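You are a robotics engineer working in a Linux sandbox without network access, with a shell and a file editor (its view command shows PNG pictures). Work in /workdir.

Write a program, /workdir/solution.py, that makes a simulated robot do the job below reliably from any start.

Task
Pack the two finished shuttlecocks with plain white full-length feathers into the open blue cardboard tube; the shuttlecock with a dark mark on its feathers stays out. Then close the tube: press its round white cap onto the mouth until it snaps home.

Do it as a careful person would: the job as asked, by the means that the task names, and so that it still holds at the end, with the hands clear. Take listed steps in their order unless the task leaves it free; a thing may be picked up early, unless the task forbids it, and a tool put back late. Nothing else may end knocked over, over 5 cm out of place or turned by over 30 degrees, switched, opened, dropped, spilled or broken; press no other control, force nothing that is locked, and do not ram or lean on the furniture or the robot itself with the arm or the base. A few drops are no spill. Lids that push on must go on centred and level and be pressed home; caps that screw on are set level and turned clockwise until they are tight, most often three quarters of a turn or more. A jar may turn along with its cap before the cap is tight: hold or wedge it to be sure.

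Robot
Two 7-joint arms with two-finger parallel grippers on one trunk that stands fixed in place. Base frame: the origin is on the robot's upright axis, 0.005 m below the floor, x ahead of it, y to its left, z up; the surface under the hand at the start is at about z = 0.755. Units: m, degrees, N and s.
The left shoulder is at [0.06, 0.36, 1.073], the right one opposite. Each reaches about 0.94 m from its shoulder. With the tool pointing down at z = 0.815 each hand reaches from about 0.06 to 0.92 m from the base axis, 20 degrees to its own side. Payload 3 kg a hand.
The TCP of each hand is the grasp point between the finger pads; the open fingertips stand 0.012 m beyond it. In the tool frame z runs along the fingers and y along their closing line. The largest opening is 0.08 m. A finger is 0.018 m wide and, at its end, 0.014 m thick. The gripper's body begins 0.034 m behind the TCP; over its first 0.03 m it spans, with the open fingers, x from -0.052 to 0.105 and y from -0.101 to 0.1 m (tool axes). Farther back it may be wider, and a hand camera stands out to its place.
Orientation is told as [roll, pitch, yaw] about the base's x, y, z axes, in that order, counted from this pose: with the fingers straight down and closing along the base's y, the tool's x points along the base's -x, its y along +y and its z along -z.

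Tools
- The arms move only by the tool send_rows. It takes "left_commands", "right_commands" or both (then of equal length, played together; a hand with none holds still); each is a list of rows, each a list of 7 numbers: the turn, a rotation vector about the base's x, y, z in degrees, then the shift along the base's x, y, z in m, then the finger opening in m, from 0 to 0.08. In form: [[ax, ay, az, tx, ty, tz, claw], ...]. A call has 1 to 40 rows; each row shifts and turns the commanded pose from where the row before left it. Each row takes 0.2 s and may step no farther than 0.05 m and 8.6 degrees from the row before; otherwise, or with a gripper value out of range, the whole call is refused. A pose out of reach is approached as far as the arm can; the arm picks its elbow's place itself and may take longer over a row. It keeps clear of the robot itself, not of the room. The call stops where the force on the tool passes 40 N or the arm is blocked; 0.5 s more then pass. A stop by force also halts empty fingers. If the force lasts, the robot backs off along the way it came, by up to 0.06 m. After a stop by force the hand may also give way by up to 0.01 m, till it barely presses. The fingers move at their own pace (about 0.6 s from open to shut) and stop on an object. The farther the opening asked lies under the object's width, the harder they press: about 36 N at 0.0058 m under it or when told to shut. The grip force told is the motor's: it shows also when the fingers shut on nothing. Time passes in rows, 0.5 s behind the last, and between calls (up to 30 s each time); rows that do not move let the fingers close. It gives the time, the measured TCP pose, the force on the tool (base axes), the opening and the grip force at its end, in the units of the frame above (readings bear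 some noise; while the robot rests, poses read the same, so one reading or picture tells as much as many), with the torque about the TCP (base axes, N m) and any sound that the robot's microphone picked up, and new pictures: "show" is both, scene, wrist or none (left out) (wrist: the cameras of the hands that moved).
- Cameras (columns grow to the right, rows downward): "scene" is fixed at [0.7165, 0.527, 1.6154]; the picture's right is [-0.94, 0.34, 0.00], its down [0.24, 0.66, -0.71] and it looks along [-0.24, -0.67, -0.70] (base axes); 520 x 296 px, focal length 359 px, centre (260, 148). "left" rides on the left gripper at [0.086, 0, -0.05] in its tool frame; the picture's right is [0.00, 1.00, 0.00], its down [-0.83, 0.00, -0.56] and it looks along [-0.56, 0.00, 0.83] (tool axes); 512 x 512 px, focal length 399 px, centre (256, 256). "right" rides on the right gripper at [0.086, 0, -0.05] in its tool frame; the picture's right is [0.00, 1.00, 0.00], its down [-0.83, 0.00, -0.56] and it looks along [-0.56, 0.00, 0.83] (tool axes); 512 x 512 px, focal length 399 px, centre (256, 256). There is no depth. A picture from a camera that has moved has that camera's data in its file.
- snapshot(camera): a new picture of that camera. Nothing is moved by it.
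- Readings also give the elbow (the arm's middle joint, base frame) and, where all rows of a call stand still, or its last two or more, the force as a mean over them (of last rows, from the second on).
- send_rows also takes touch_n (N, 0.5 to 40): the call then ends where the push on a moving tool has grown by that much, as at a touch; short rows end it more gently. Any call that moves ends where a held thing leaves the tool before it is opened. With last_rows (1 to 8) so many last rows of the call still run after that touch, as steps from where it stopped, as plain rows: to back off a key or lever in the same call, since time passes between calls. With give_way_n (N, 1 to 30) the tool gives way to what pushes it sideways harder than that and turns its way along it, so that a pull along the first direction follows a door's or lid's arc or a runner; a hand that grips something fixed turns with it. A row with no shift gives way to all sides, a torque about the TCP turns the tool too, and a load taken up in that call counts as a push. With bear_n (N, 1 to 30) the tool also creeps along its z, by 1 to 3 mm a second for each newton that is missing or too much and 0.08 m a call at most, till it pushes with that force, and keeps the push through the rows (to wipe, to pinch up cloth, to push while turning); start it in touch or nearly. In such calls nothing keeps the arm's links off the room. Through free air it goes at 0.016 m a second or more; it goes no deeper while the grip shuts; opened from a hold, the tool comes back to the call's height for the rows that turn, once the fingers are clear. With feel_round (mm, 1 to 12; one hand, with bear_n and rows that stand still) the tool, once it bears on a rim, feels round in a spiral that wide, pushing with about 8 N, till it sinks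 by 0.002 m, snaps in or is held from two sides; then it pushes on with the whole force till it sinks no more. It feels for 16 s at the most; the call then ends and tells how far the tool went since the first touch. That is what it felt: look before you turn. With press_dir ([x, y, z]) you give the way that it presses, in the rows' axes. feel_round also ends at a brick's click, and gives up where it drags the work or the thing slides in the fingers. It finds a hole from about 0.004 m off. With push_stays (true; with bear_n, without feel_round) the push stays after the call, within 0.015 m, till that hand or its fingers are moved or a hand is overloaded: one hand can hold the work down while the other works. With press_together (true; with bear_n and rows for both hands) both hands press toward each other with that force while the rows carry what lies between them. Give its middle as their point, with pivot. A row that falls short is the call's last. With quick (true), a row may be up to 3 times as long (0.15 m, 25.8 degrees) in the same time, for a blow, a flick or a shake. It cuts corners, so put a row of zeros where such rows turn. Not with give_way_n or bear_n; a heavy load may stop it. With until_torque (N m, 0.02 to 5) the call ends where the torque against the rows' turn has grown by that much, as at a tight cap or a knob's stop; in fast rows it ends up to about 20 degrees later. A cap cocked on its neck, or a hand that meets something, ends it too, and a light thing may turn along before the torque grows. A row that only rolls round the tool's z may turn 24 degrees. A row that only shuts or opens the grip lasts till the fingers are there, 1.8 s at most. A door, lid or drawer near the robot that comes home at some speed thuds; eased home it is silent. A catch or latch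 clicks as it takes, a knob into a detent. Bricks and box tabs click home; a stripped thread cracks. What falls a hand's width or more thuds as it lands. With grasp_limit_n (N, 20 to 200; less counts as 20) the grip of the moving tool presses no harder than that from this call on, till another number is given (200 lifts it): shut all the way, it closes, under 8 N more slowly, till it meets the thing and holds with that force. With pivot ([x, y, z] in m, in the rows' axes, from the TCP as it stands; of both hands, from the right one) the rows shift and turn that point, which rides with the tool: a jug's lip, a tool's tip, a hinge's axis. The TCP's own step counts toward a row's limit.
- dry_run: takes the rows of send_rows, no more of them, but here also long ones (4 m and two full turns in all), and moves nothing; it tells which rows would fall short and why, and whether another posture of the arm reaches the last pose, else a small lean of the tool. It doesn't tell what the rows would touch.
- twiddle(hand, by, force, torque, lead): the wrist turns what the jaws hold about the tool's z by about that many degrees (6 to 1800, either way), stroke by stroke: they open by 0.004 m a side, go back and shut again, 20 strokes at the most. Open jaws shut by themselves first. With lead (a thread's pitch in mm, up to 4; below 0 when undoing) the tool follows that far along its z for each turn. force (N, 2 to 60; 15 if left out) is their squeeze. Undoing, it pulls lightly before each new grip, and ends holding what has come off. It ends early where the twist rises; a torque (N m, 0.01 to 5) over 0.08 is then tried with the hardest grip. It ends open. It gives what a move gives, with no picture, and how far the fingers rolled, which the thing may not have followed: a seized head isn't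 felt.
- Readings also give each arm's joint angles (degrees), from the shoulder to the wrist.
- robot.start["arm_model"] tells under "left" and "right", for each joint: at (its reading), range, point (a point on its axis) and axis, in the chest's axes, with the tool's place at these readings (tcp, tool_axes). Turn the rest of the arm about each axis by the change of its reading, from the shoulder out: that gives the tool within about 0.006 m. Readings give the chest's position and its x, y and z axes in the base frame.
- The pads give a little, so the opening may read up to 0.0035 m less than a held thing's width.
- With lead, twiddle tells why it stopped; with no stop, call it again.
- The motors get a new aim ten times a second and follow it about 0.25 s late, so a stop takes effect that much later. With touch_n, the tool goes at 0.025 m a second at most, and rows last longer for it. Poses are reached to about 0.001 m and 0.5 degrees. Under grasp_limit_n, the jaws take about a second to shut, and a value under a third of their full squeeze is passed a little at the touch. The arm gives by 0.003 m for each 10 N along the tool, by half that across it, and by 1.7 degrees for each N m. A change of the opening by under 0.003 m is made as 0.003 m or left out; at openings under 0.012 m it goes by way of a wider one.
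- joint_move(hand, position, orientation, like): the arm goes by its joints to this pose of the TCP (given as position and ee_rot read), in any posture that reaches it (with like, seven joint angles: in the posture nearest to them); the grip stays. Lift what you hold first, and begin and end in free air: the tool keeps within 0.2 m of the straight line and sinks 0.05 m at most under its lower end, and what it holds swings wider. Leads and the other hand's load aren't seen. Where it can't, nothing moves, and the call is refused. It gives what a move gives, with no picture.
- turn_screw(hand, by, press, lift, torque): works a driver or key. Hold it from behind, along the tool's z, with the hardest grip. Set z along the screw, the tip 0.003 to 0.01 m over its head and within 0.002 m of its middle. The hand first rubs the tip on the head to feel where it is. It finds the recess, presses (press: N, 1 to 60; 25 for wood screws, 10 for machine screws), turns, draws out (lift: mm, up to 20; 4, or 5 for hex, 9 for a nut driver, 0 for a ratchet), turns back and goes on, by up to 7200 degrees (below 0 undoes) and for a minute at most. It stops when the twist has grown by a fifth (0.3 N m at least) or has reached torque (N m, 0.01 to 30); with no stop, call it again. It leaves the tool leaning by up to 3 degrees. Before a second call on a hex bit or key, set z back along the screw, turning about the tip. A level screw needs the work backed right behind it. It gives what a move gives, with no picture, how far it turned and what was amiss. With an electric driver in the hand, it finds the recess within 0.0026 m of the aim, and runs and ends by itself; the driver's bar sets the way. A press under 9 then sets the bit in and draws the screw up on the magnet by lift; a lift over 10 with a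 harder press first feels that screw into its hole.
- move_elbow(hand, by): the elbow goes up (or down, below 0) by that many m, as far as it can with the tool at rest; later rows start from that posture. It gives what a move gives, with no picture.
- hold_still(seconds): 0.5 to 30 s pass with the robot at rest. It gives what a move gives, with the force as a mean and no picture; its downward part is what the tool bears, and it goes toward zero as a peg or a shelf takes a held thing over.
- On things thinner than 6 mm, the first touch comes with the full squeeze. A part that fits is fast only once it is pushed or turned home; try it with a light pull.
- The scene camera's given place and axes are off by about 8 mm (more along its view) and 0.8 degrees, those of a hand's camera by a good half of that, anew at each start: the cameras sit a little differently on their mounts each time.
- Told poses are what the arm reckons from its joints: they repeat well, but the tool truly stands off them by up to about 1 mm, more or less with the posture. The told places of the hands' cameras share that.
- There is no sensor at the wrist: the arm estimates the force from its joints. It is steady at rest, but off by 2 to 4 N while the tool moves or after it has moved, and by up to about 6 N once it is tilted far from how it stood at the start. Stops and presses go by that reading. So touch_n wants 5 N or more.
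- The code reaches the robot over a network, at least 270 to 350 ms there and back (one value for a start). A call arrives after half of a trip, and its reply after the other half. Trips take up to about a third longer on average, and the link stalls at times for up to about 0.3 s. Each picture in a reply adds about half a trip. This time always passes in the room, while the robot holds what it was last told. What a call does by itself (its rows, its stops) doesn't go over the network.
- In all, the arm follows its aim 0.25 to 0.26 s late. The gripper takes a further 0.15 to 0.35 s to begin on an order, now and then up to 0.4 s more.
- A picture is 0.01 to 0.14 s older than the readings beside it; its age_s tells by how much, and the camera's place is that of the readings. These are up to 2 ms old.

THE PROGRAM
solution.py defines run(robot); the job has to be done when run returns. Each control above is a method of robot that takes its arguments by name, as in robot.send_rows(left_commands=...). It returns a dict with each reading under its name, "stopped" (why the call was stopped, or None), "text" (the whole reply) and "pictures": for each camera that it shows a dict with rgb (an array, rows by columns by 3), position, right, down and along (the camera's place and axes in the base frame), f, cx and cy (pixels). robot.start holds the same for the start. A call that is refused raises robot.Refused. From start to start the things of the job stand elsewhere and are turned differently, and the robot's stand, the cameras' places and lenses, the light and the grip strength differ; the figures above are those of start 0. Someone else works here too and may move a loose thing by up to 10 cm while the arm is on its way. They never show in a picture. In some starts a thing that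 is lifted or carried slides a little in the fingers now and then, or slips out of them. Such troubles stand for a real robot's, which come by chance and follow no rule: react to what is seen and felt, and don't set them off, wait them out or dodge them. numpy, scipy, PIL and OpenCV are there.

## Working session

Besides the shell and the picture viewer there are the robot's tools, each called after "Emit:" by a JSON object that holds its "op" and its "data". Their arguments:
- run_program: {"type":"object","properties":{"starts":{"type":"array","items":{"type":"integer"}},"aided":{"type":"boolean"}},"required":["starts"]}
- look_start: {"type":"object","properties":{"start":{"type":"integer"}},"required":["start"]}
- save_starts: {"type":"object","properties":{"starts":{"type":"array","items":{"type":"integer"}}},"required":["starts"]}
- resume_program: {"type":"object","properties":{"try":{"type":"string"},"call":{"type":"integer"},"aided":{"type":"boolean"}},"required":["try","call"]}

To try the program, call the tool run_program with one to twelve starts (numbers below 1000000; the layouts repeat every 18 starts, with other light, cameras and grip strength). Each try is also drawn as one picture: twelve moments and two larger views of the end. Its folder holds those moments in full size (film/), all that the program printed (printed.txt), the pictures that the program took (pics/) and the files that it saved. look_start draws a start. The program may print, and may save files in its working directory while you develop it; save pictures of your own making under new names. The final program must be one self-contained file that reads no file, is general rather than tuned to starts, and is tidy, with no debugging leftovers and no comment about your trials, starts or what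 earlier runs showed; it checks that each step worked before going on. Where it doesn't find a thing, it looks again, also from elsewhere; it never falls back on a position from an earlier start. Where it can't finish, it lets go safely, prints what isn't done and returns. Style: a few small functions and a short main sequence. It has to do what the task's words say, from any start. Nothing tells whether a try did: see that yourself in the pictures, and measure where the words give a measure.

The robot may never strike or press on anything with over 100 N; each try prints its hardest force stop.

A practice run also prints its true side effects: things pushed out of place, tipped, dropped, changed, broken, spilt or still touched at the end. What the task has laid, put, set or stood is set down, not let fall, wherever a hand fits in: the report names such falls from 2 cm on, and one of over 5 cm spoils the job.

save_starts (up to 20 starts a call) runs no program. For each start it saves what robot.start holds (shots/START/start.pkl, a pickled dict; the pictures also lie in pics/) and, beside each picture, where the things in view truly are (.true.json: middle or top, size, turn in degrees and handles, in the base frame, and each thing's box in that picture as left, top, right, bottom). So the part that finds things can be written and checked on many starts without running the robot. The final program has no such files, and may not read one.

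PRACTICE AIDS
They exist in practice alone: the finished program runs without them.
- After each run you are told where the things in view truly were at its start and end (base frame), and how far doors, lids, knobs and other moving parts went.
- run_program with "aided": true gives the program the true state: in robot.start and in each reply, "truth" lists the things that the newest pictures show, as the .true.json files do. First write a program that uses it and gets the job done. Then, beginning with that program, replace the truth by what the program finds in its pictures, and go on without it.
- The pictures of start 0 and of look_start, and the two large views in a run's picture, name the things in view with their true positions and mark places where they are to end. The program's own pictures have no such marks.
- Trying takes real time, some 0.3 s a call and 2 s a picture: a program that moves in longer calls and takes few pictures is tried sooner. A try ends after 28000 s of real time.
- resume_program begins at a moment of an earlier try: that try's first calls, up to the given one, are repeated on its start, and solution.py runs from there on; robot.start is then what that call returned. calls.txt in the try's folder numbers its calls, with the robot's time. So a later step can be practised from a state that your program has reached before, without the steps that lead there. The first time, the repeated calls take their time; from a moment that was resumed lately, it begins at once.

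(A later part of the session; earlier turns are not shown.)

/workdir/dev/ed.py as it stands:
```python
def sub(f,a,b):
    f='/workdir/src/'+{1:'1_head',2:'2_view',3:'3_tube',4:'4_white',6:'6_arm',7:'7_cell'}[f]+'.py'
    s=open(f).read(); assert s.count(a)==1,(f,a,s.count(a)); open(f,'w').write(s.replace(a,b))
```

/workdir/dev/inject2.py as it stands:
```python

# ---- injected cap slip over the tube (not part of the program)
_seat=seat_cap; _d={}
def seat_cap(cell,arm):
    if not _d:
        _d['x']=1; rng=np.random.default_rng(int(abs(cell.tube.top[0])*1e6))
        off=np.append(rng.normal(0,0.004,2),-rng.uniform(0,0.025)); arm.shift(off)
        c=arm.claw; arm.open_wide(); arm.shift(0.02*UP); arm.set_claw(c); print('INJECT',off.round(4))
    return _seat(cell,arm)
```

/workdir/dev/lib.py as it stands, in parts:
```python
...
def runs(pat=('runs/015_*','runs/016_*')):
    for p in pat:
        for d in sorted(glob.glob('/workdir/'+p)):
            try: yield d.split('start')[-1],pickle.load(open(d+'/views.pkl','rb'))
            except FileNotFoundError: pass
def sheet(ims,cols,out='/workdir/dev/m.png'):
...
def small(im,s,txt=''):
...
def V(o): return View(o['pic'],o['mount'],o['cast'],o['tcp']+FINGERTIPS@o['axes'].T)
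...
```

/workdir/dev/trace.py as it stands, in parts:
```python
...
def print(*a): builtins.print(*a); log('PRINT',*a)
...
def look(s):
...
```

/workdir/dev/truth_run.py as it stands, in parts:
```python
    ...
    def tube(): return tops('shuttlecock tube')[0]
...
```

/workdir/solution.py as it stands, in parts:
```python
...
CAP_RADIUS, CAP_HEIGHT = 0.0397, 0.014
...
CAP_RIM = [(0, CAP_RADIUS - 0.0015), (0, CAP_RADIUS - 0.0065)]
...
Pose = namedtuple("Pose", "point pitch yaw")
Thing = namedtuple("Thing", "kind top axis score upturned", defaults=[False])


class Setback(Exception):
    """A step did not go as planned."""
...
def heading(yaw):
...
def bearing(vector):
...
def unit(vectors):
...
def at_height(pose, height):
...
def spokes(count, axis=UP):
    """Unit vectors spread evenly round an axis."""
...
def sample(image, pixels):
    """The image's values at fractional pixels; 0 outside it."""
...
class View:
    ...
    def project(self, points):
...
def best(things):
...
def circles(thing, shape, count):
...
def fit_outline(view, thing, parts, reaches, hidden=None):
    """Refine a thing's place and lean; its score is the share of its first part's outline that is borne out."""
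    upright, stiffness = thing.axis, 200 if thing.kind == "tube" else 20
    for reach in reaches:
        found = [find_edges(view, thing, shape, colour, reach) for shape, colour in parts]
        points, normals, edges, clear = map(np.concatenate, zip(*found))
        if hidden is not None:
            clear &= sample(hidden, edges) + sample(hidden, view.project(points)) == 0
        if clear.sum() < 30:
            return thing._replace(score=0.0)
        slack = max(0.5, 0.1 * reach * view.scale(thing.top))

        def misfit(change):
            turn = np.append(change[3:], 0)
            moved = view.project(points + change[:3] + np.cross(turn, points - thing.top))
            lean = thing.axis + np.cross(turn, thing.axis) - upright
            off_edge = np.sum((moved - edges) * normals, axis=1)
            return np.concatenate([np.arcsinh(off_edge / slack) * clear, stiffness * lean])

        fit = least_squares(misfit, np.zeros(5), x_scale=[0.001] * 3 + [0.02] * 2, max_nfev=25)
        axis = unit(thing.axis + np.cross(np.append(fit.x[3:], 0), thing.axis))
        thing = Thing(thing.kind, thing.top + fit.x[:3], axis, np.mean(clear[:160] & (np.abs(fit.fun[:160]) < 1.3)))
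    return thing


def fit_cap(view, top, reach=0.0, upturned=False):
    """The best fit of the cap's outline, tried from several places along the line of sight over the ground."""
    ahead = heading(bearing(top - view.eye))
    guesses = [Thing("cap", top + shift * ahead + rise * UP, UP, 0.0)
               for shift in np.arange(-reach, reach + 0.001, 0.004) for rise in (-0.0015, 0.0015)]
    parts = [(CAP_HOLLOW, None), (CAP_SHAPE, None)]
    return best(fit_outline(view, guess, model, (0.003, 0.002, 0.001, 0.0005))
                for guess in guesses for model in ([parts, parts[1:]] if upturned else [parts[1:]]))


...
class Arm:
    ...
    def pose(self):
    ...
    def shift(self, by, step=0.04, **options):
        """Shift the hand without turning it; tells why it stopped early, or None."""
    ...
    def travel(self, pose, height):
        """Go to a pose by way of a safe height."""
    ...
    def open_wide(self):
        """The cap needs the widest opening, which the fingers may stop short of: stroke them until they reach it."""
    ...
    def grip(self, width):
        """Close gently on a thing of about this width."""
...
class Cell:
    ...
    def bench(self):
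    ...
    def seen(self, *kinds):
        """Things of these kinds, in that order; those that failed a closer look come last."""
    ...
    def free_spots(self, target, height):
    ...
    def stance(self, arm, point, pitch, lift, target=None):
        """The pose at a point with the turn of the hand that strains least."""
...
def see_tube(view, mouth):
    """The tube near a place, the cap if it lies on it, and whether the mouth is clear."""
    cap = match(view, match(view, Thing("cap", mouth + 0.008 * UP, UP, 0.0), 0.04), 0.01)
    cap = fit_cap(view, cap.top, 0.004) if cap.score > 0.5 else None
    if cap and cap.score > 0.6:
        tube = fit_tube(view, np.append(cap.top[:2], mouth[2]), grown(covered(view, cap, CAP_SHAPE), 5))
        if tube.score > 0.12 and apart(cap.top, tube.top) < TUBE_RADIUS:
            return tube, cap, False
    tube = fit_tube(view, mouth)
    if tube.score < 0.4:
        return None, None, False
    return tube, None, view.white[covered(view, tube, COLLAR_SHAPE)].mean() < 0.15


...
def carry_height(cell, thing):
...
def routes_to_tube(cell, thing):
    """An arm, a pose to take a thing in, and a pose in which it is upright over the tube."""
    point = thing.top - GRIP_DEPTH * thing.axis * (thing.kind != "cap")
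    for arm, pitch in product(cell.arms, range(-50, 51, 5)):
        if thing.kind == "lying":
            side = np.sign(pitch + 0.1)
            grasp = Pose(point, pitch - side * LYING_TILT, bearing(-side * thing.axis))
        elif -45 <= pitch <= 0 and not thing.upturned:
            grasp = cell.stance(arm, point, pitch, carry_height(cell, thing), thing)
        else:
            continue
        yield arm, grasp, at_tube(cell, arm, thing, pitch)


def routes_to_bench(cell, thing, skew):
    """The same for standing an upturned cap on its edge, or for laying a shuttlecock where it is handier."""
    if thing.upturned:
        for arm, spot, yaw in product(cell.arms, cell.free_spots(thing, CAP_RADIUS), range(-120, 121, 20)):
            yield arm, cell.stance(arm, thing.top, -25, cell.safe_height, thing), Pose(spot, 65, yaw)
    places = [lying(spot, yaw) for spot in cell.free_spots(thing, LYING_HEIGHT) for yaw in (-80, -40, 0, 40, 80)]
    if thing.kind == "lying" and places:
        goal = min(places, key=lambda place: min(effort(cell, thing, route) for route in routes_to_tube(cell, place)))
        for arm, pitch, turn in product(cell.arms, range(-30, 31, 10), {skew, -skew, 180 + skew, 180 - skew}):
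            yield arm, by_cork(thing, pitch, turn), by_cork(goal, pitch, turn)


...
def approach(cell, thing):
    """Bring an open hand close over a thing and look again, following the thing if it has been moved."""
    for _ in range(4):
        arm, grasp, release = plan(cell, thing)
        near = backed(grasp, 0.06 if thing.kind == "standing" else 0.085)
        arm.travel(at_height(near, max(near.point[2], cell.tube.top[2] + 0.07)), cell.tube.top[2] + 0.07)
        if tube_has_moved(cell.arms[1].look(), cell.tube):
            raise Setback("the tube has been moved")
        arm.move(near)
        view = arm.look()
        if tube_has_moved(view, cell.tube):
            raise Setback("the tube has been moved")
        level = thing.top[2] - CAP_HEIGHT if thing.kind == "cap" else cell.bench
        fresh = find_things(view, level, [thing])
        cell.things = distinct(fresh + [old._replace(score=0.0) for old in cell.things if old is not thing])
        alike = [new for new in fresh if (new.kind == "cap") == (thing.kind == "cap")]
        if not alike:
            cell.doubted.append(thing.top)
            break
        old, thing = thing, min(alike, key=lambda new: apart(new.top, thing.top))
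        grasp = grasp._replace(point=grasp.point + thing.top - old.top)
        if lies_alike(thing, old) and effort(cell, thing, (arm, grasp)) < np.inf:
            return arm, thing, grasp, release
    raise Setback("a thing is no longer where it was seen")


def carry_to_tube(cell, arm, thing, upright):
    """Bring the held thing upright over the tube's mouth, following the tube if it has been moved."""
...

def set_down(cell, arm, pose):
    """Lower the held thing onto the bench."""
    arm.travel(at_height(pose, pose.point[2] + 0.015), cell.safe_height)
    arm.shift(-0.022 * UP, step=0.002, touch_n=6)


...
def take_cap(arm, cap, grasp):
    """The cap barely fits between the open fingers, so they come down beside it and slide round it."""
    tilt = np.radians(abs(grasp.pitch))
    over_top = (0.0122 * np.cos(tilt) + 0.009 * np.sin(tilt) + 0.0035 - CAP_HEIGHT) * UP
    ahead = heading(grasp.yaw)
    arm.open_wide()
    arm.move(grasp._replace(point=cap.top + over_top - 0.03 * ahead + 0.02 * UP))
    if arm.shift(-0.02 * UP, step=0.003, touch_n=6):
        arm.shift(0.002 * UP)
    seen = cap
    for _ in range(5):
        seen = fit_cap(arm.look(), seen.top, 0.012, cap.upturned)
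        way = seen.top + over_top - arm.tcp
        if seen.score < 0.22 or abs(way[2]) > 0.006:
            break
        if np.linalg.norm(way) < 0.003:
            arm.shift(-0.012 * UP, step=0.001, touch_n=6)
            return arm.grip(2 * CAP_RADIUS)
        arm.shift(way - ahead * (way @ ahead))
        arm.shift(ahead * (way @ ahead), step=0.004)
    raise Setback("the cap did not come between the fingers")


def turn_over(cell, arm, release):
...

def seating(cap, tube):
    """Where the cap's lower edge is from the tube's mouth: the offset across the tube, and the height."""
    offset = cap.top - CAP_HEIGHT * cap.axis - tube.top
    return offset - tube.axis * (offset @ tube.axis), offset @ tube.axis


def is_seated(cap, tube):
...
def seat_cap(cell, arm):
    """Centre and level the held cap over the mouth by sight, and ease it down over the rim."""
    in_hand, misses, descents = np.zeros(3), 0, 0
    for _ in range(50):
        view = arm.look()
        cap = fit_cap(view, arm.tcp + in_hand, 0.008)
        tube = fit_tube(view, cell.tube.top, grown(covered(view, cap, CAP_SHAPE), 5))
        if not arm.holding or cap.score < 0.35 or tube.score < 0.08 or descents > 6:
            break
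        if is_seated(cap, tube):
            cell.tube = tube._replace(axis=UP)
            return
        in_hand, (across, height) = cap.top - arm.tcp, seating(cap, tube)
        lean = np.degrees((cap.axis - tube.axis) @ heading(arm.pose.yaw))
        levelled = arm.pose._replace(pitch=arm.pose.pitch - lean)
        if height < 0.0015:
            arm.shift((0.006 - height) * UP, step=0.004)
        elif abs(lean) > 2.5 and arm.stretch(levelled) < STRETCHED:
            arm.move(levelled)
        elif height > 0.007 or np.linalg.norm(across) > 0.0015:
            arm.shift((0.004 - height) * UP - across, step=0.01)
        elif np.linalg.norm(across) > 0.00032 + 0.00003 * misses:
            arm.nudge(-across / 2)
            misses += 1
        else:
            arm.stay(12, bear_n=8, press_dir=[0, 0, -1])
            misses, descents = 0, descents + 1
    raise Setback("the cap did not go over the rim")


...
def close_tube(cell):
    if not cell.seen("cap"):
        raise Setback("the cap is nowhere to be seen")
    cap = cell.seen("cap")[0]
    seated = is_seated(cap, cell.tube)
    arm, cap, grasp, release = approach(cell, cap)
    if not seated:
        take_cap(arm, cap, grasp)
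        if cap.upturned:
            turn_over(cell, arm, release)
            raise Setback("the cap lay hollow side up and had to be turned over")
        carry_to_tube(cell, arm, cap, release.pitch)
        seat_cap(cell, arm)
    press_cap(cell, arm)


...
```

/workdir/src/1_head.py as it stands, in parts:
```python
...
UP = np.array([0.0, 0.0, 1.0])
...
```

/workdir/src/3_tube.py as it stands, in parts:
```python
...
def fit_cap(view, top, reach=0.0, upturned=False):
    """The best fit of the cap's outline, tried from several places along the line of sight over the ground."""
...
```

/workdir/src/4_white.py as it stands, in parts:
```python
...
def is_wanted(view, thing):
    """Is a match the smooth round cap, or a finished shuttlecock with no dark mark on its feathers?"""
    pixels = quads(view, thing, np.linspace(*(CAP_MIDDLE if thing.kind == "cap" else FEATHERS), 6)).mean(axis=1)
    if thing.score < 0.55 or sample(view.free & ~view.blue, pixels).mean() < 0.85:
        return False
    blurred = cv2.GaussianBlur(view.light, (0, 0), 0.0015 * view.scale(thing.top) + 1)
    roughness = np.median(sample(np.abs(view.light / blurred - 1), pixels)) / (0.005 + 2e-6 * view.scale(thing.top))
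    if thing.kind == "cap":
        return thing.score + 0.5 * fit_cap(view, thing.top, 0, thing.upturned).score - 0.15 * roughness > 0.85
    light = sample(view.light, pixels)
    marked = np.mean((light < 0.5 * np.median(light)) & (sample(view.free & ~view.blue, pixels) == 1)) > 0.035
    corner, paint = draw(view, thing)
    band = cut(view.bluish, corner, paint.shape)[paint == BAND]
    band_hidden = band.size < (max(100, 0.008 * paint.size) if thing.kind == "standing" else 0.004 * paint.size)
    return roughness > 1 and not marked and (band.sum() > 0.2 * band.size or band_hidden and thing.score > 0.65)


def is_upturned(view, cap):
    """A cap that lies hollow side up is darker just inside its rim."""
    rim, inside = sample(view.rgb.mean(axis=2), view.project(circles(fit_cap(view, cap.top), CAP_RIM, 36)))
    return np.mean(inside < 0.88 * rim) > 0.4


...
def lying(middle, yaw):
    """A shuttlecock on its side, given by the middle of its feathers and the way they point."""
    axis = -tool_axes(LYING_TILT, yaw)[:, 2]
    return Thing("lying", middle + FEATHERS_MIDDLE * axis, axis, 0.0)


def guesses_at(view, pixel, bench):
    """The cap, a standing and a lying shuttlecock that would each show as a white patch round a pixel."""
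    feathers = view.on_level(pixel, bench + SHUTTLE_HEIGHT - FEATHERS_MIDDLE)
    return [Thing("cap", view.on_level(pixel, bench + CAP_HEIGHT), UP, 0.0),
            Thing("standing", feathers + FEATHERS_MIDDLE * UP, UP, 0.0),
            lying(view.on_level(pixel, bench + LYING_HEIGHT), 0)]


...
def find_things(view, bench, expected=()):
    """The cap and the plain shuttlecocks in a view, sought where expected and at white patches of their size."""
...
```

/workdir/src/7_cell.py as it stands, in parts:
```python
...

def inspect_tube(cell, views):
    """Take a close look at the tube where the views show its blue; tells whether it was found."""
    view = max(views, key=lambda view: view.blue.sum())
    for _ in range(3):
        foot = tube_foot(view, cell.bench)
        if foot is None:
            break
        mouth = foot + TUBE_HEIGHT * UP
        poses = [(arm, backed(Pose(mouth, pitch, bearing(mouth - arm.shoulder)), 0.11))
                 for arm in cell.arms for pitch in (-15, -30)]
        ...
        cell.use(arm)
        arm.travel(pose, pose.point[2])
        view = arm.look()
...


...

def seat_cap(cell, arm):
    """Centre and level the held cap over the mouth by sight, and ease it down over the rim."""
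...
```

Emit:
{"op": "run_program", "data": {"starts": [312,313,314,315,316,317,319,320], "aided": true}}

```text
start 312: the program ran to its end; ended at 772 s after 336 calls; force stops 0; side effects: tube/cap is still touched; picture: runs/059_start312/film.png
truly, at the start (base frame, m): shuttlecock middle [0.699, 0.107, 0.791], turned -1.0 degrees; shuttlecock tube middle [0.796, -0.057, 0.864], turned -74.0 degrees; shuttlecock middle [0.512, -0.083, 0.791], turned 140.0 degrees
truly, at the end (base frame, m): shuttlecock tube middle [0.797, -0.058, 0.864], turned -73.0 degrees; tube cap middle [0.429, -0.481, 1.191], turned -66.0 degrees
INJECT [ 0.0014 -0.0002 -0.0229]
Setback: the cap did not go over the rim
Setback: the cap did not come between the fingers
Setback: the cap is nowhere to be seen
Setback: the cap is nowhere to be seen
Setback: the cap is nowhere to be seen
Setback: the cap is nowhere to be seen
Setback: the cap is nowhere to be seen
Setback: the cap is nowhere to be seen
Setback: the cap is nowhere to be seen
Setback: the cap is nowhere to be seen
Not done: 2 of 2 shuttlecocks are packed and the tube is not closed.

start 313: the program ran to its end; ended at 652 s after 312 calls; force stops 0; side effects: none; picture: runs/059_start313/film.png
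truly, at the start (base frame, m): shuttlecock middle [0.436, 0.275, 0.79], turned 155.0 degrees; shuttlecock tube middle [0.622, 0.153, 0.863], turned -113.0 degrees; shuttlecock middle [0.434, 0.036, 0.79], turned 52.0 degrees
truly, at the end (base frame, m): shuttlecock middle [0.621, 0.154, 0.819], turned 145.0 degrees; shuttlecock tube middle [0.622, 0.153, 0.863], turned -113.0 degrees; shuttlecock middle [0.62, 0.154, 0.794], turned 63.0 degrees
INJECT [ 0.0085 -0.0017 -0.0173]
Setback: the cap did not go over the rim
Setback: the cap did not come between the fingers
Setback: the cap is nowhere to be seen
Setback: the cap is nowhere to be seen
Setback: the fingers did not close on the middle of the thing
Setback: neither hand can take the next thing to the tube
Setback: neither hand can take the next thing to the tube
Setback: neither hand can take the next thing to the tube
Setback: neither hand can take the next thing to the tube
Setback: neither hand can take the next thing to the tube
Not done: 2 of 2 shuttlecocks are packed and the tube is not closed.

start 314: the program ran to its end; ended at 714 s after 332 calls; force stops 0; side effects: feather was pushed out of place; feather was pushed out of place; feather was pushed out of place; feather was pushed out of place; picture: runs/059_start314/film.png
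truly, at the start (base frame, m): shuttlecock middle [0.537, 0.093, 0.787], turned -155.0 degrees; shuttlecock tube middle [0.774, 0.032, 0.86], turned -48.0 degrees; shuttlecock middle [0.63, 0.125, 0.787], turned 177.0 degrees
truly, at the end (base frame, m): shuttlecock tube middle [0.775, 0.032, 0.86], turned -49.0 degrees
INJECT [-0.0014 -0.0073 -0.0076]
Setback: the cap did not go over the rim
Setback: the cap did not come between the fingers
Setback: the cap did not come between the fingers
Setback: the left hand fell short
Setback: a thing is no longer where it was seen
Setback: a thing is no longer where it was seen
Setback: a thing is no longer where it was seen
Setback: a thing is no longer where it was seen
Setback: a thing is no longer where it was seen
Setback: a thing is no longer where it was seen
Not done: 2 of 2 shuttlecocks are packed and the tube is not closed.

start 315: the program ran to its end; ended at 241 s after 120 calls; force stops 0; side effects: none; picture: runs/059_start315/film.png
truly, at the start (base frame, m): shuttlecock middle [0.412, 0.118, 0.787], turned 152.0 degrees; shuttlecock tube middle [0.821, 0.02, 0.86], turned -93.0 degrees; shuttlecock middle [0.514, 0.205, 0.787], turned -21.0 degrees
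truly, at the end (base frame, m): shuttlecock tube middle [0.824, 0.024, 0.86], turned -99.0 degrees
INJECT [ 0.0022  0.0033 -0.0057]
Setback: the cap did not go over the rim
Done: the plain shuttlecocks are in the tube and the cap has snapped home.

start 316: the program ran to its end; ended at 650 s after 362 calls; force stops 0; side effects: none; picture: runs/059_start316/film.png
truly, at the start (base frame, m): shuttlecock middle [0.701, 0.312, 0.789], turned 29.0 degrees; shuttlecock tube middle [0.658, 0.115, 0.861], turned 115.0 degrees; shuttlecock middle [0.693, 0.218, 0.789], turned 95.0 degrees
truly, at the end (base frame, m): shuttlecock tube middle [0.66, 0.113, 0.861], turned 122.0 degrees
INJECT [-0.0007 -0.0031 -0.0082]
Setback: the cap did not go over the rim
Setback: the cap did not go over the rim
Setback: the cap did not go over the rim
Setback: the fingers did not close on the middle of the thing
Setback: the cap lay hollow side up and had to be turned over
Done: the plain shuttlecocks are in the tube and the cap has snapped home.

start 317: the program ran to its end; ended at 730 s after 346 calls; force stops 0; side effects: none; picture: runs/059_start317/film.png
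truly, at the start (base frame, m): shuttlecock middle [0.575, 0.201, 0.8], turned -56.0 degrees; shuttlecock tube middle [0.792, 0.061, 0.872], turned -125.0 degrees; shuttlecock middle [0.446, 0.012, 0.8], turned 171.0 degrees
truly, at the end (base frame, m): shuttlecock tube middle [0.792, 0.061, 0.872], turned -125.0 degrees; feather middle [0.531, -0.429, 0.775], turned 171.0 degrees; feather middle [0.526, -0.463, 0.768], turned -145.0 degrees; feather middle [0.504, -0.416, 0.768], turned -127.0 degrees; feather middle [0.555, -0.431, 0.776], turned -180.0 degrees; feather middle [0.536, -0.463, 0.769], turned -150.0 degrees; feather middle [0.535, -0.439, 0.77], turned 122.0 degrees; feather middle [0.532, -0.412, 0.775], turned 153.0 degrees
INJECT [ 0.0071 -0.0026 -0.0007]
Setback: the cap did not go over the rim
Setback: the cap is nowhere to be seen
Setback: the cap did not go over the rim
Setback: the cap is nowhere to be seen
Setback: the cap did not go over the rim
Setback: the cap is nowhere to be seen
Setback: the cap is nowhere to be seen
Setback: the cap is nowhere to be seen
Setback: the cap did not go over the rim
Setback: the cap is nowhere to be seen
Not done: 2 of 2 shuttlecocks are packed and the tube is not closed.

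start 319: the program ran to its end; ended at 518 s after 286 calls; force stops 0; side effects: none; picture: runs/059_start319/film.png
truly, at the start (base frame, m): shuttlecock middle [0.489, 0.102, 0.79], turned -60.0 degrees; shuttlecock tube middle [0.606, 0.185, 0.863], turned 69.0 degrees; shuttlecock middle [0.477, 0.217, 0.79], turned 160.0 degrees
truly, at the end (base frame, m): shuttlecock tube middle [0.605, 0.184, 0.863], turned 67.0 degrees; tube cap middle [0.605, 0.184, 0.974], turned -71.0 degrees
INJECT [-0.     -0.0045 -0.0131]
Setback: the cap did not go over the rim
Setback: the cap did not come between the fingers
Setback: the cap did not come between the fingers
Setback: the cap did not come between the fingers
Setback: the cap did not come between the fingers
Done: the plain shuttlecocks are in the tube and the cap has snapped home.

start 320: the program ran to its end; ended at 744 s after 344 calls; force stops 0; side effects: tube/cap is still touched; picture: runs/059_start320/film.png
truly, at the start (base frame, m): shuttlecock middle [0.676, 0.133, 0.8], turned 141.0 degrees; shuttlecock tube middle [0.685, -0.02, 0.873], turned -164.0 degrees; shuttlecock middle [0.5, 0.101, 0.8], turned -84.0 degrees
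truly, at the end (base frame, m): shuttlecock tube middle [0.686, -0.02, 0.873], turned -165.0 degrees; tube cap middle [0.424, -0.484, 1.194], turned -68.0 degrees
INJECT [-0.0018 -0.0059 -0.009 ]
Setback: the cap did not go over the rim
Setback: the cap did not come between the fingers
Setback: the cap is nowhere to be seen
Setback: the cap is nowhere to be seen
Setback: the cap is nowhere to be seen
Setback: the cap is nowhere to be seen
Setback: the cap is nowhere to be seen
Setback: the cap is nowhere to be seen
Setback: the cap is nowhere to be seen
Setback: the cap is nowhere to be seen
Not done: 2 of 2 shuttlecocks are packed and the tube is not closed.
```

```bash
cd /workdir; grep -l -i 'left the tool\|slipped out\|leaves the tool\|has left' runs/*/log.txt | while read f; do echo $f $(grep -m1 -i 'left the tool\|has left\|slipped out' $f | cut -c1-150); done; python3 - <<'EOF'
import pickle,glob,sys
sys.path.insert(0,'dev')
from lib import *
ims=[]
for d in sorted(glob.glob('/workdir/runs/059_*')):
    L=pickle.load(open(d+'/views.pkl','rb'))
    k=[i for i,o in enumerate(L) if o['tag']=='seat_cap'][0]
    j=[i for i,o in enumerate(L) if i>k and o['tag']=='inspect_tube'][0]
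    t={x['name']:x for x in L[j]['truth']}
    print(d[-3:],k,j,(np.subtract(t['tube cap']['centre'],t['shuttlecock tube']['centre'])*1e3-[0,0,115]) if 'tube cap' in t else None,t.get('tube cap',{}).get('tilt'))
    ims.append(small(np.ascontiguousarray(L[j]['pic']['rgb'][90:390,106:406,::-1]),250,d[-3:]))
sheet(ims,4)
EOF
```

```text
runs/023_start1009/log.txt 132.8 send_rows ['heard: thud', 'stopped in row 10 (right hand): the held thing left the tool; the commanded pose is now the measured one']
runs/024_start241/log.txt 493.6 send_rows ['heard: thud', 'stopped in row 11 (right hand): the held thing left the tool; the commanded pose is now the measured one']
runs/024_start248/log.txt 1118.8 send_rows ['heard: thud', 'stopped in row 12 (right hand): the held thing left the tool; the commanded pose is now the measured one']
runs/025_start245/log.txt 131.2 send_rows ['heard: thud', 'stopped in row 12 (left hand): the held thing left the tool; the commanded pose is now the measured one']
runs/043_start257/log.txt 132.4 send_rows ['stopped in row 3 (right hand): the held thing left the tool; the commanded pose is now the measured one']
runs/047_start265/log.txt 200.9 send_rows ['heard: thud', 'stopped in row 9 (left hand): the held thing left the tool; the commanded pose is now the measured one']
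312 22 25 [ 5. -1.  3.] 14
313 22 25 [11. -4.  4.] 19
314 22 25 [ -2. -16.   3.] 20
315 22 25 [3. 3. 4.] 14
316 22 25 [ 2. -4.  4.] 14
317 22 25 [13. -5.  4.] 19
319 22 25 [ 1. -7.  4.] 16
320 22 25 [-4. -9.  4.] 18
```

View /workdir/dev/m.png

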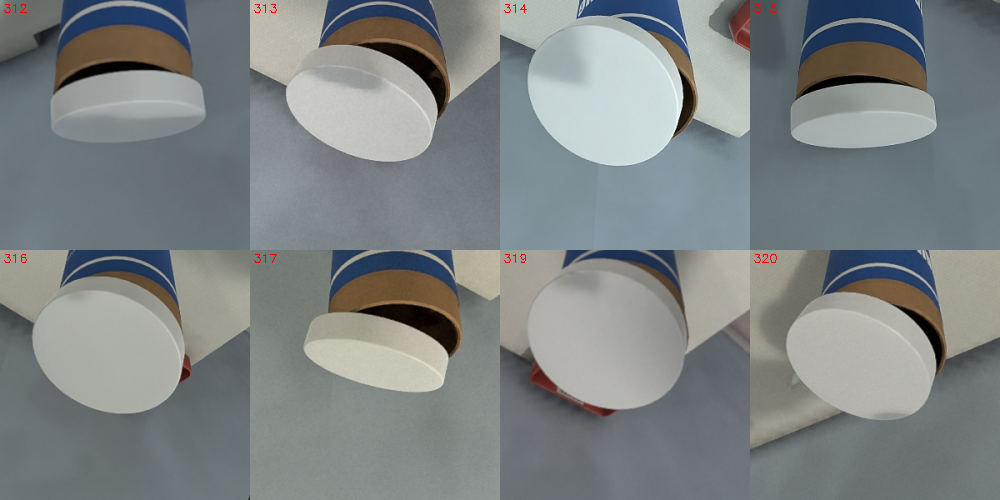

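```bash
cd /workdir; cat > dev/c.py <<'EOF'
import sys
from lib import *
for d in sorted(glob.glob('/workdir/'+sys.argv[1])):
    L=pickle.load(open(d+'/views.pkl','rb'))
    k=[i for i,o in enumerate(L) if o['tag']=='seat_cap'][0]; n=0
    print(d[-3:])
    for i,o in enumerate(L):
        if i<=k or o['tag'] not in('take_cap','seat_cap','carry_to_tube'): continue
        n+=1
        if n>int(sys.argv[2]): break
        t={x['name']:x for x in o['truth']}.get('tube cap')
        if not t: print('  ',i,o['tag'],'none'); continue
        top=np.array(t['centre'])+.007*UP; y=o['axes'][:,1]; B=np.column_stack([np.cross(y,UP),y,UP])
        f=fit_cap(V(o),top,0.012)
        print('  ',i,o['tag'],'true',((top-o['tcp'])@B*1e3).round(),t['tilt'],'fit',((f.top-o['tcp'])@B*1e3).round(1),np.degrees(f.axis@B)[:2].round(),round(f.score,2))
EOF
python3 dev/c.py 'runs/059_*' 6
```

```text
312
   28 take_cap true [28. -1. -3.] 14 fit [30.6 -1.2 -3.4] [12. -8.] 0.91
   29 take_cap true [13. -2. -2.] 19 fit [17.5 -1.7 -3.8] [16. -9.] 0.8
   30 take_cap true [14. -1. -3.] 22 fit [12.2  1.3  1.5] [5. 4.] 0.34
313
   30 take_cap true [31.  0. -0.] 19 fit [33.6 -0.1 -0.4] [17. -2.] 0.41
   31 take_cap true [ 8. -0. -1.] 19 fit [10.1 -0.6 -1.3] [19. -3.] 0.92
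   32 take_cap true [15.  1. -0.] 24 fit [19.1  1.2 -1.3] [22. -1.] 0.4
   60 take_cap true [32.  1. -1.] 24 fit [21.2  3.4 -3.3] [-0. -2.] 0.39
   61 take_cap true [ 105.   40. -180.] 125 fit [ 114.6   37.5 -180.4] [ 1. -6.] 0.3
   62 take_cap true [ 194.   29. -214.] 180 fit [ 196.8   32.2 -230.8] [ 7. -0.] 0.25
314
   33 take_cap true [31.  2. -1.] 20 fit [32.3  0.6 -5.4] [  4. -14.] 0.24
   41 take_cap true [33. -1. -3.] 20 fit [33.9 -2.5 -6.3] [ 4. -6.] 0.2
   42 take_cap true [33. -2. -3.] 22 fit [28.9 -4.9 -4.2] [11. -5.] 0.23
315
   28 take_cap true [34. -0. -6.] 14 fit [35.5  0.7 -7.2] [ 7. 12.] 0.98
   29 take_cap true [14.  1. -1.] 16 fit [17.2  2.4 -2.5] [11. 10.] 0.74
   30 take_cap true [10.  0.  2.] 17 fit [9.7 1.2 3.2] [6. 9.] 0.44
   31 carry_to_tube true [-13.   1.   5.] 1 fit [-13.9   0.2   5.1] [-0.  0.] 1.0
   32 seat_cap true [-13.  -0.   6.] 1 fit [-13.6  -0.4   5.1] [-0.  0.] 1.0
   33 seat_cap true [-14.  -0.   5.] 1 fit [-14.3   0.    4.5] [-0.  0.] 1.0
316
   30 take_cap true [31. -0. -2.] 14 fit [32.1 -2.  -2.1] [  7. -11.] 0.5
   31 take_cap true [-1.  0. -1.] 14 fit [-0.3 -1.2 -0.5] [  7. -11.] 0.77
   32 carry_to_tube true [-2.  0. 10.] 13 fit [-1.2 -0.7  9.9] [  6. -11.] 0.57
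   33 seat_cap true [-4. -1.  9.] 14 fit [-3.1 -1.6  9.4] [  6. -12.] 0.58
   34 seat_cap true [-4.  0.  9.] 13 fit [-4.1 -1.3  8.7] [ -0. -12.] 0.57
   35 seat_cap true [-4. -0.  9.] 12 fit [-3.2 -1.6  8.7] [ -1. -12.] 0.59
317
   39 take_cap true [29.  0. -3.] 19 fit [31.   0.7 -3.9] [18.  0.] 0.98
   40 take_cap true [-2. -1. -3.] 19 fit [ 1.6 -0.4 -3.7] [18. -0.] 0.94
   41 carry_to_tube true [-3.  0.  8.] 19 fit [-0.6  0.4 11.2] [ 5. -1.] 0.61
   42 seat_cap true [-3.  0.  8.] 19 fit [ 0.6  0.1 11.4] [ 5. -1.] 0.62
   59 take_cap true [29.  0. -3.] 19 fit [31.5  0.6 -3.8] [19.  0.] 0.94
   60 take_cap true [ 0. -1. -4.] 20 fit [ 2.1 -0.4 -3. ] [17.  0.] 0.78
319
   35 take_cap true [32. -1. -1.] 16 fit [33.2 -3.3 -2.1] [  5. -14.] 0.48
   36 take_cap true [ 2.  0. -4.] 17 fit [ 2.6 -1.6 -3.7] [  5. -15.] 0.71
   37 take_cap true [ 7. -8. -4.] 17 fit [  5.5 -10.6  -0.8] [ -2. -14.] 0.29
   50 take_cap true [32. -1. -1.] 17 fit [32.2 -3.3  0.3] [  0. -16.] 0.36
   51 take_cap true [ 4.  0. -8.] 17 fit [ 1.5 -2.9 -2.6] [ -0. -14.] 0.33
   52 take_cap true [ 2. -0. -6.] 19 fit [ 0.9 -2.7 -2.1] [ -0. -15.] 0.31
320
   28 take_cap true [32.  0. -2.] 18 fit [30.2 -0.1 -2.7] [-12. -12.] 0.48
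   29 take_cap true [ 7. -1. -1.] 15 fit [ 5.9 -1.5  0.8] [-11.  -8.] 0.32
   30 take_cap true [ 8. -0. -0.] 14 fit [ 6.3 -1.  -0.1] [ -6. -12.] 0.44
   31 take_cap true [ 7. -0. -1.] 14 fit [ 5.3 -1.8  1.2] [ -7. -12.] 0.39
   32 take_cap true [ 7. -1. -0.] 13 fit [ 6.5 -0.9 -0.6] [ -4. -13.] 0.46
```

```bash
cd /workdir; rm -rf src_backup_059; cp -r src src_backup_059; cd dev && python3 - <<'EOF'
from ed import sub
sub(1,'''Thing = namedtuple("Thing", "kind top axis score upturned", defaults=[False])
''','''# Kinds: tube, cap, and a standing or lying shuttlecock. A fallen cap may lie upturned, or askew on the tube.
Thing = namedtuple("Thing", "kind top axis score upturned askew", defaults=[UP, 0.0, False, False])
''')
sub(3,'''        thing = Thing(thing.kind, thing.top + fit.x[:3], axis, np.mean(clear[:160] & (np.abs(fit.fun[:160]) < 1.3)))
''','''        score = np.mean(clear[:160] & (np.abs(fit.fun[:160]) < 1.3))
        thing = thing._replace(top=thing.top + fit.x[:3], axis=axis, score=score)
''')
sub(3,'''def fit_cap(view, top, reach=0.0, upturned=False):''','''def fit_cap(view, cap, reach=0.0):''')
sub(3,'''    ahead = heading(bearing(top - view.eye))
    guesses = [Thing("cap", top + shift * ahead + rise * UP, UP, 0.0)
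''','''    ahead = heading(bearing(cap.top - view.eye))
    guesses = [cap._replace(top=cap.top + shift * ahead + rise * UP)
''')
sub(3,'''if upturned else [parts[1:]]))
''','''if cap.upturned else [parts[1:]]))


def fit_leaning_cap(view, cap):
    """The same for a cap that may lean any way; level unless a lean fits clearly better."""
    level = fit_cap(view, cap, 0.004)
    leaning = best(fit_cap(view, cap._replace(axis=axis), 0.004) for axis in unit(UP + 0.3 * spokes(6)))
    return leaning if leaning.score > level.score + 0.1 else level
''')
sub(4,'fit_cap(view, thing.top, 0, thing.upturned)','fit_cap(view, thing)')
sub(4,'''    rim, inside = sample(view.rgb.mean(axis=2), view.project(circles(fit_cap(view, cap.top), CAP_RIM, 36)))
''','''    fit = fit_cap(view, Thing("cap", cap.top))
    rim, inside = sample(view.rgb.mean(axis=2), view.project(circles(fit, CAP_RIM, 36)))
''')
sub(7,'''    cap = fit_cap(view, cap.top, 0.004) if cap.score > 0.5 else None
''','''    cap = fit_leaning_cap(view, cap) if cap.score > 0.4 else None
''')
sub(7,'''            return tube, cap, False
''','''            return tube, cap._replace(askew=not is_seated(cap, tube)), False
''')
sub(7,'''        elif -45 <= pitch <= 0 and not thing.upturned:''','''        elif -45 <= pitch <= 0 and not thing.upturned and not thing.askew:''')
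sub(7,'''    """The same for standing an upturned cap on its edge, or for laying a shuttlecock where it is handier."""
''','''    """The same for laying a fallen thing where it is handier, or for standing an upturned cap on its edge."""
    if thing.askew:
        for arm, spot, pitch in product(cell.arms, cell.free_spots(thing, CAP_HEIGHT), range(-40, 1, 10)):
            yield arm, *(cell.stance(arm, end, pitch, carry_height(cell, thing), thing) for end in (thing.top, spot))
''')
sub(7,'''        level = thing.top[2] - CAP_HEIGHT if thing.kind == "cap" else cell.bench
        fresh = find_things(view, level, [thing])
''','''        if thing.top[2] > cell.tube.top[2] - CAP_HEIGHT:
            fresh = [cap for cap in [fit_cap(view, thing, 0.008)] if cap.score > 0.4]
        else:
            fresh = find_things(view, cell.bench, [thing])
''')
sub(7,'''    arm.travel(at_height(pose, pose.point[2] + 0.015), cell.safe_height)
''','''    arm.travel(at_height(pose, pose.point[2] + 0.015), height or cell.safe_height)
''')
sub(7,'''def set_down(cell, arm, pose):
    """Lower the held thing onto the bench."""''','''def set_down(cell, arm, pose, height=None):
    """Carry the held thing at a height to a pose, and lower it until it touches."""''')
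sub(7,'''        seen = fit_cap(arm.look(), seen.top, 0.012, cap.upturned)
''','''        seen = fit_cap(arm.look(), cap._replace(top=seen.top), 0.012)
''')
sub(7,'''        arm.shift(ahead * (way @ ahead), step=0.004)
''','''        arm.shift(ahead * (way @ ahead), step=0.004)
        if cap.askew:
            return arm.grip(2 * CAP_RADIUS)
''')
sub(7,'''def seating(cap, tube):''','''def lay_flat(cell, arm, cap, release):
    """Lay down a cap that is held askew; a second touch with open fingers levels it."""
    set_down(cell, arm, release, carry_height(cell, cap))
    arm.open_wide()
    arm.shift(-0.015 * UP, step=0.002, touch_n=6)
    arm.shift(0.06 * UP, step=0.005)


def seating(cap, tube):''')
sub(7,'''fit_cap(view, arm.tcp + in_hand, 0.008)''','''fit_cap(view, Thing("cap", arm.tcp + in_hand), 0.008)''')
sub(7,'''        carry_to_tube(cell, arm, cap, release.pitch)
''','''        if cap.askew:
            lay_flat(cell, arm, cap, release)
            raise Setback("the cap lay askew on the tube and had to be taken off")
        carry_to_tube(cell, arm, cap, release.pitch)
''')
EOF
cd ..; sed -i 's/, UP, 0\.0)/)/g' src/[347]*.py; sed -i 's/axis, axis, 0.0)/axis, axis)/' src/4_white.py; grep -n 'Thing(' src/*.py | cut -c1-150;  cat src/*.py dev/trace.py dev/inject2.py > solution.py
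```

```text
src/3_tube.py:90:    fits = [fit_outline(view, Thing("tube", guess), parts, (0.012, 0.004, 0.0015, 0.0007), hidden)
src/4_white.py:74:    fit = fit_cap(view, Thing("cap", cap.top))
src/4_white.py:91:    return Thing("lying", middle + FEATHERS_MIDDLE * axis, axis)
src/4_white.py:97:    return [Thing("cap", view.on_level(pixel, bench + CAP_HEIGHT)),
src/4_white.py:98:            Thing("standing", feathers + FEATHERS_MIDDLE * UP),
src/7_cell.py:74:    cap = match(view, match(view, Thing("cap", mouth + 0.008 * UP), 0.04), 0.01)
src/7_cell.py:228:        held = Thing(thing.kind, arm.tcp + 0.002 * UP)
src/7_cell.py:353:        cap = fit_cap(view, Thing("cap", arm.tcp + in_hand), 0.008)
```

Emit:
{"op": "run_program", "data": {"starts": [312,313,314,315,316,317,319,320], "aided": true}}

```text
start 312: the program ran to its end; ended at 662 s after 282 calls; force stops 0; side effects: none; picture: runs/060_start312/film.png
truly, at the start (base frame, m): shuttlecock middle [0.699, 0.107, 0.791], turned -1.0 degrees; shuttlecock tube middle [0.796, -0.057, 0.864], turned -74.0 degrees; shuttlecock middle [0.512, -0.083, 0.791], turned 140.0 degrees
truly, at the end (base frame, m): shuttlecock tube middle [0.796, -0.057, 0.864], turned -74.0 degrees
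INJECT [-0.0025  0.0013 -0.019 ]
Setback: the cap did not go over the rim
Setback: the right hand fell short
Setback: the right hand fell short
Setback: the right hand fell short
Setback: the right hand fell short
Setback: the right hand fell short
Setback: the right hand fell short
Setback: the right hand fell short
Setback: the right hand fell short
Setback: the right hand fell short
Not done: 2 of 2 shuttlecocks are packed and the tube is not closed.

start 313: the program ran to its end; ended at 281 s after 142 calls; force stops 0; side effects: none; picture: runs/060_start313/film.png
truly, at the start (base frame, m): shuttlecock middle [0.436, 0.275, 0.79], turned 155.0 degrees; shuttlecock tube middle [0.622, 0.153, 0.863], turned -113.0 degrees; shuttlecock middle [0.434, 0.036, 0.79], turned 52.0 degrees
truly, at the end (base frame, m): shuttlecock tube middle [0.623, 0.154, 0.863], turned -115.0 degrees
INJECT [ 0.001   0.005  -0.0236]
Setback: the cap did not go over the rim
Setback: the cap lay askew on the tube and had to be taken off
Done: the plain shuttlecocks are in the tube and the cap has snapped home.

start 314: the program ran to its end; ended at 748 s after 317 calls; force stops 0; side effects: none; picture: runs/060_start314/film.png
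truly, at the start (base frame, m): shuttlecock middle [0.537, 0.093, 0.787], turned -155.0 degrees; shuttlecock tube middle [0.774, 0.032, 0.86], turned -48.0 degrees; shuttlecock middle [0.63, 0.125, 0.787], turned 177.0 degrees
truly, at the end (base frame, m): shuttlecock tube middle [0.775, 0.033, 0.86], turned -49.0 degrees
INJECT [ 0.0018  0.0041 -0.0105]
Setback: the cap did not go over the rim
Setback: the fingers did not close on the middle of the thing
Setback: neither hand can take the next thing to the tube
Setback: neither hand can take the next thing to the tube
Setback: neither hand can take the next thing to the tube
Setback: neither hand can take the next thing to the tube
Setback: neither hand can take the next thing to the tube
Setback: neither hand can take the next thing to the tube
Setback: neither hand can take the next thing to the tube
Setback: neither hand can take the next thing to the tube
Not done: 2 of 2 shuttlecocks are packed and the tube is not closed.

start 315: the program ran to its end; ended at 298 s after 145 calls; force stops 0; side effects: none; picture: runs/060_start315/film.png
truly, at the start (base frame, m): shuttlecock middle [0.412, 0.118, 0.787], turned 152.0 degrees; shuttlecock tube middle [0.821, 0.02, 0.86], turned -93.0 degrees; shuttlecock middle [0.514, 0.205, 0.787], turned -21.0 degrees
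truly, at the end (base frame, m): shuttlecock tube middle [0.821, 0.02, 0.86], turned -93.0 degrees
INJECT [ 0.0029  0.0028 -0.0129]
Setback: the cap did not go over the rim
Setback: the cap lay askew on the tube and had to be taken off
Done: the plain shuttlecocks are in the tube and the cap has snapped home.

start 316: the program ran to its end; ended at 331 s after 152 calls; force stops 0; side effects: none; picture: runs/060_start316/film.png
truly, at the start (base frame, m): shuttlecock middle [0.701, 0.312, 0.789], turned 29.0 degrees; shuttlecock tube middle [0.658, 0.115, 0.861], turned 115.0 degrees; shuttlecock middle [0.693, 0.218, 0.789], turned 95.0 degrees
truly, at the end (base frame, m): shuttlecock tube middle [0.659, 0.116, 0.861], turned 114.0 degrees
INJECT [ 0.0005 -0.0018 -0.0153]
Setback: the cap did not go over the rim
Setback: the cap lay askew on the tube and had to be taken off
Done: the plain shuttlecocks are in the tube and the cap has snapped home.

start 317: the program ran to its end; ended at 306 s after 146 calls; force stops 0; side effects: none; picture: runs/060_start317/film.png
truly, at the start (base frame, m): shuttlecock middle [0.575, 0.201, 0.8], turned -56.0 degrees; shuttlecock tube middle [0.792, 0.061, 0.872], turned -125.0 degrees; shuttlecock middle [0.446, 0.012, 0.8], turned 171.0 degrees
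truly, at the end (base frame, m): shuttlecock tube middle [0.792, 0.061, 0.872], turned -125.0 degrees; feather middle [0.531, -0.429, 0.775], turned 171.0 degrees; feather middle [0.504, -0.416, 0.768], turned -127.0 degrees; feather middle [0.526, -0.463, 0.768], turned -145.0 degrees; feather middle [0.555, -0.431, 0.776], turned -180.0 degrees; feather middle [0.536, -0.463, 0.769], turned -150.0 degrees; feather middle [0.535, -0.439, 0.77], turned 122.0 degrees; feather middle [0.532, -0.412, 0.775], turned 153.0 degrees; feather middle [0.519, -0.46, 0.759], turned -174.0 degrees
INJECT [ 0.0031 -0.0005 -0.0054]
Setback: the cap did not go over the rim
Setback: the cap lay askew on the tube and had to be taken off
Done: the plain shuttlecocks are in the tube and the cap has snapped home.

start 319: the program ran to its end; ended at 422 s after 200 calls; force stops 0; side effects: stray feather was pushed out of place; picture: runs/060_start319/film.png
truly, at the start (base frame, m): shuttlecock middle [0.489, 0.102, 0.79], turned -60.0 degrees; shuttlecock tube middle [0.606, 0.185, 0.863], turned 69.0 degrees; shuttlecock middle [0.477, 0.217, 0.79], turned 160.0 degrees
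truly, at the end (base frame, m): shuttlecock tube middle [0.606, 0.185, 0.863], turned 69.0 degrees; tube cap middle [0.606, 0.185, 0.974], turned 101.0 degrees
INJECT [ 0.0009 -0.0055 -0.0112]
Setback: the cap did not go over the rim
Setback: the fingers did not close on the middle of the thing
Setback: the cap did not come between the fingers
Setback: the cap lay hollow side up and had to be turned over
Done: the plain shuttlecocks are in the tube and the cap has snapped home.

start 320: the program ran to its end; ended at 421 s after 203 calls; force stops 0; side effects: none; picture: runs/060_start320/film.png
truly, at the start (base frame, m): shuttlecock middle [0.676, 0.133, 0.8], turned 141.0 degrees; shuttlecock tube middle [0.685, -0.02, 0.873], turned -164.0 degrees; shuttlecock middle [0.5, 0.101, 0.8], turned -84.0 degrees
truly, at the end (base frame, m): shuttlecock tube middle [0.685, -0.019, 0.873], turned -165.0 degrees
INJECT [ 0.0002 -0.0042 -0.0069]
Setback: the cap did not go over the rim
Setback: the fingers did not close on the middle of the thing
Setback: the cap did not come between the fingers
Setback: the cap lay hollow side up and had to be turned over
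Done: the plain shuttlecocks are in the tube and the cap has snapped home.
```

```bash
cd /workdir; grep -v '^   [ft]' runs/060_start312/log.txt | grep -B6 -m1 'fell short' | sed "s/\[('cock.*(' cap/cap/" | cut -c1-250; for s in 314 319 320; do grep -v '^   [ft]' runs/060_start$s/log.txt | grep -B6 -A1 -m1 'did not close' | sed "s/\[('.*(' cap/cap/" | cut -c1-220; done; grep  'survey ->' runs/060_start314/log.txt | tail -1; grep -o "' cap'.*" runs/060_start314/log.txt | tail -1
```

```text
LOOK 34 survey left P([469.2, 31.5, 1130.5],25,-0) 0.08 cap', [0.792, -0.056, 0.982], 14)]
LOOK 35 inspect_tube left P([752.1, -24.3, 1073.0],-30,-29) 0.08 cap', [0.792, -0.056, 0.982], 14)]
   see_tube -> [None, None, False]
LOOK 36 inspect_tube right P([806.9, -100.6, 1073.7],-30,19) 0.08 cap', [0.792, -0.056, 0.982], 14)]
   see_tube -> [None, None, False]
251.4 send_rows ['right hand out of reach, approached as far as the arm can: row 3 (row 3: joint 1 at its end (1 is at the shoulder); short by 0.023 m and 1.0 degrees)']
PRINT Setback: the right hand fell short
None dry_run ['every row is in reach']
   plan -> [left, P([778.5, 40.0, 985.7],-10,-14), P([550.0, 200.0, 757.8],-10,-18)]
LOOK 26 approach right P([418.4, -489.1, 1201.4],-10,50) 0.0801 cap', [0.777, 0.038, 0.979], 15)]
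LOOK 27 approach left P([763.9, 43.7, 1069.2],-10,-14) 0.0801 cap', [0.777, 0.038, 0.979], 15)]
   approach -> [left, <cap [777.5, 39.8, 984.9] ax[0.14, 0.21] 1.00>, P([777.5, 39.8, 984.9],-10,-14), P([550.0, 200.0, 757.8],-10,-18)]
LOOK 28 take_cap left P([748.8, 46.9, 987.8],-10,-14) 0.0801 cap', [0.777, 0.038, 0.979], 15)]
PRINT Setback: the fingers did not close on the middle of the thing
222.4 send_rows ['heard: thud']
None dry_run ['every row is in reach']
   plan -> [left, P([610.4, 173.1, 988.0],0,-9), P([550.0, 20.0, 758.8],0,-15)]
LOOK 26 approach right P([419.9, -489.4, 1199.8],-11,50) 0.08 cap', [0.609, 0.176, 0.982], 18)]
LOOK 27 approach left P([610.0, 173.1, 1073.4],0,-8) 0.08 cap', [0.609, 0.176, 0.982], 18)]
   approach -> [left, <cap [610.1, 173.4, 989.1] ax[0.09, -0.29] 1.00>, P([610.1, 173.4, 989.1],0,-9), P([550.0, 20.0, 758.8],0,-15)]
LOOK 28 take_cap left P([580.7, 177.9, 990.3],-0,-9) 0.08 cap', [0.609, 0.176, 0.982], 18)]
PRINT Setback: the fingers did not close on the middle of the thing
LOOK 29 survey left P([500.3, 130.8, 1219.3],12,-0) 0.08 cap', [0.604, 0.162, 0.979], 24)]
None dry_run ['every row is in reach']
   plan -> [left, P([685.3, -27.2, 999.0],0,-12), P([550.0, 200.0, 770.6],0,-8)]
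LOOK 26 approach right P([420.2, -489.5, 1200.3],-10,50) 0.0796 cap', [0.685, -0.025, 0.992], 16)]
LOOK 27 approach left P([684.9, -26.8, 1084.1],-0,-12) 0.08 cap', [0.685, -0.025, 0.992], 16)]
   approach -> [left, <cap [685.1, -27.5, 998.7] ax[-0.0, -0.28] 1.00>, P([685.1, -27.5, 998.7],0,-12), P([550.0, 200.0, 770.6],0,-8)]
LOOK 28 take_cap left P([656.4, -21.1, 999.4],0,-12) 0.08 cap', [0.685, -0.025, 0.992], 16)]
PRINT Setback: the fingers did not close on the middle of the thing
LOOK 29 survey left P([500.4, 129.5, 1220.0],12,-0) 0.08 cap', [0.682, -0.042, 0.989], 23)]
   survey -> [<cap [790.9, 131.1, 757.6] ax[0.0, 0.0] 0.83>]
' cap', [0.777, 0.038, 0.979], 15)]
```

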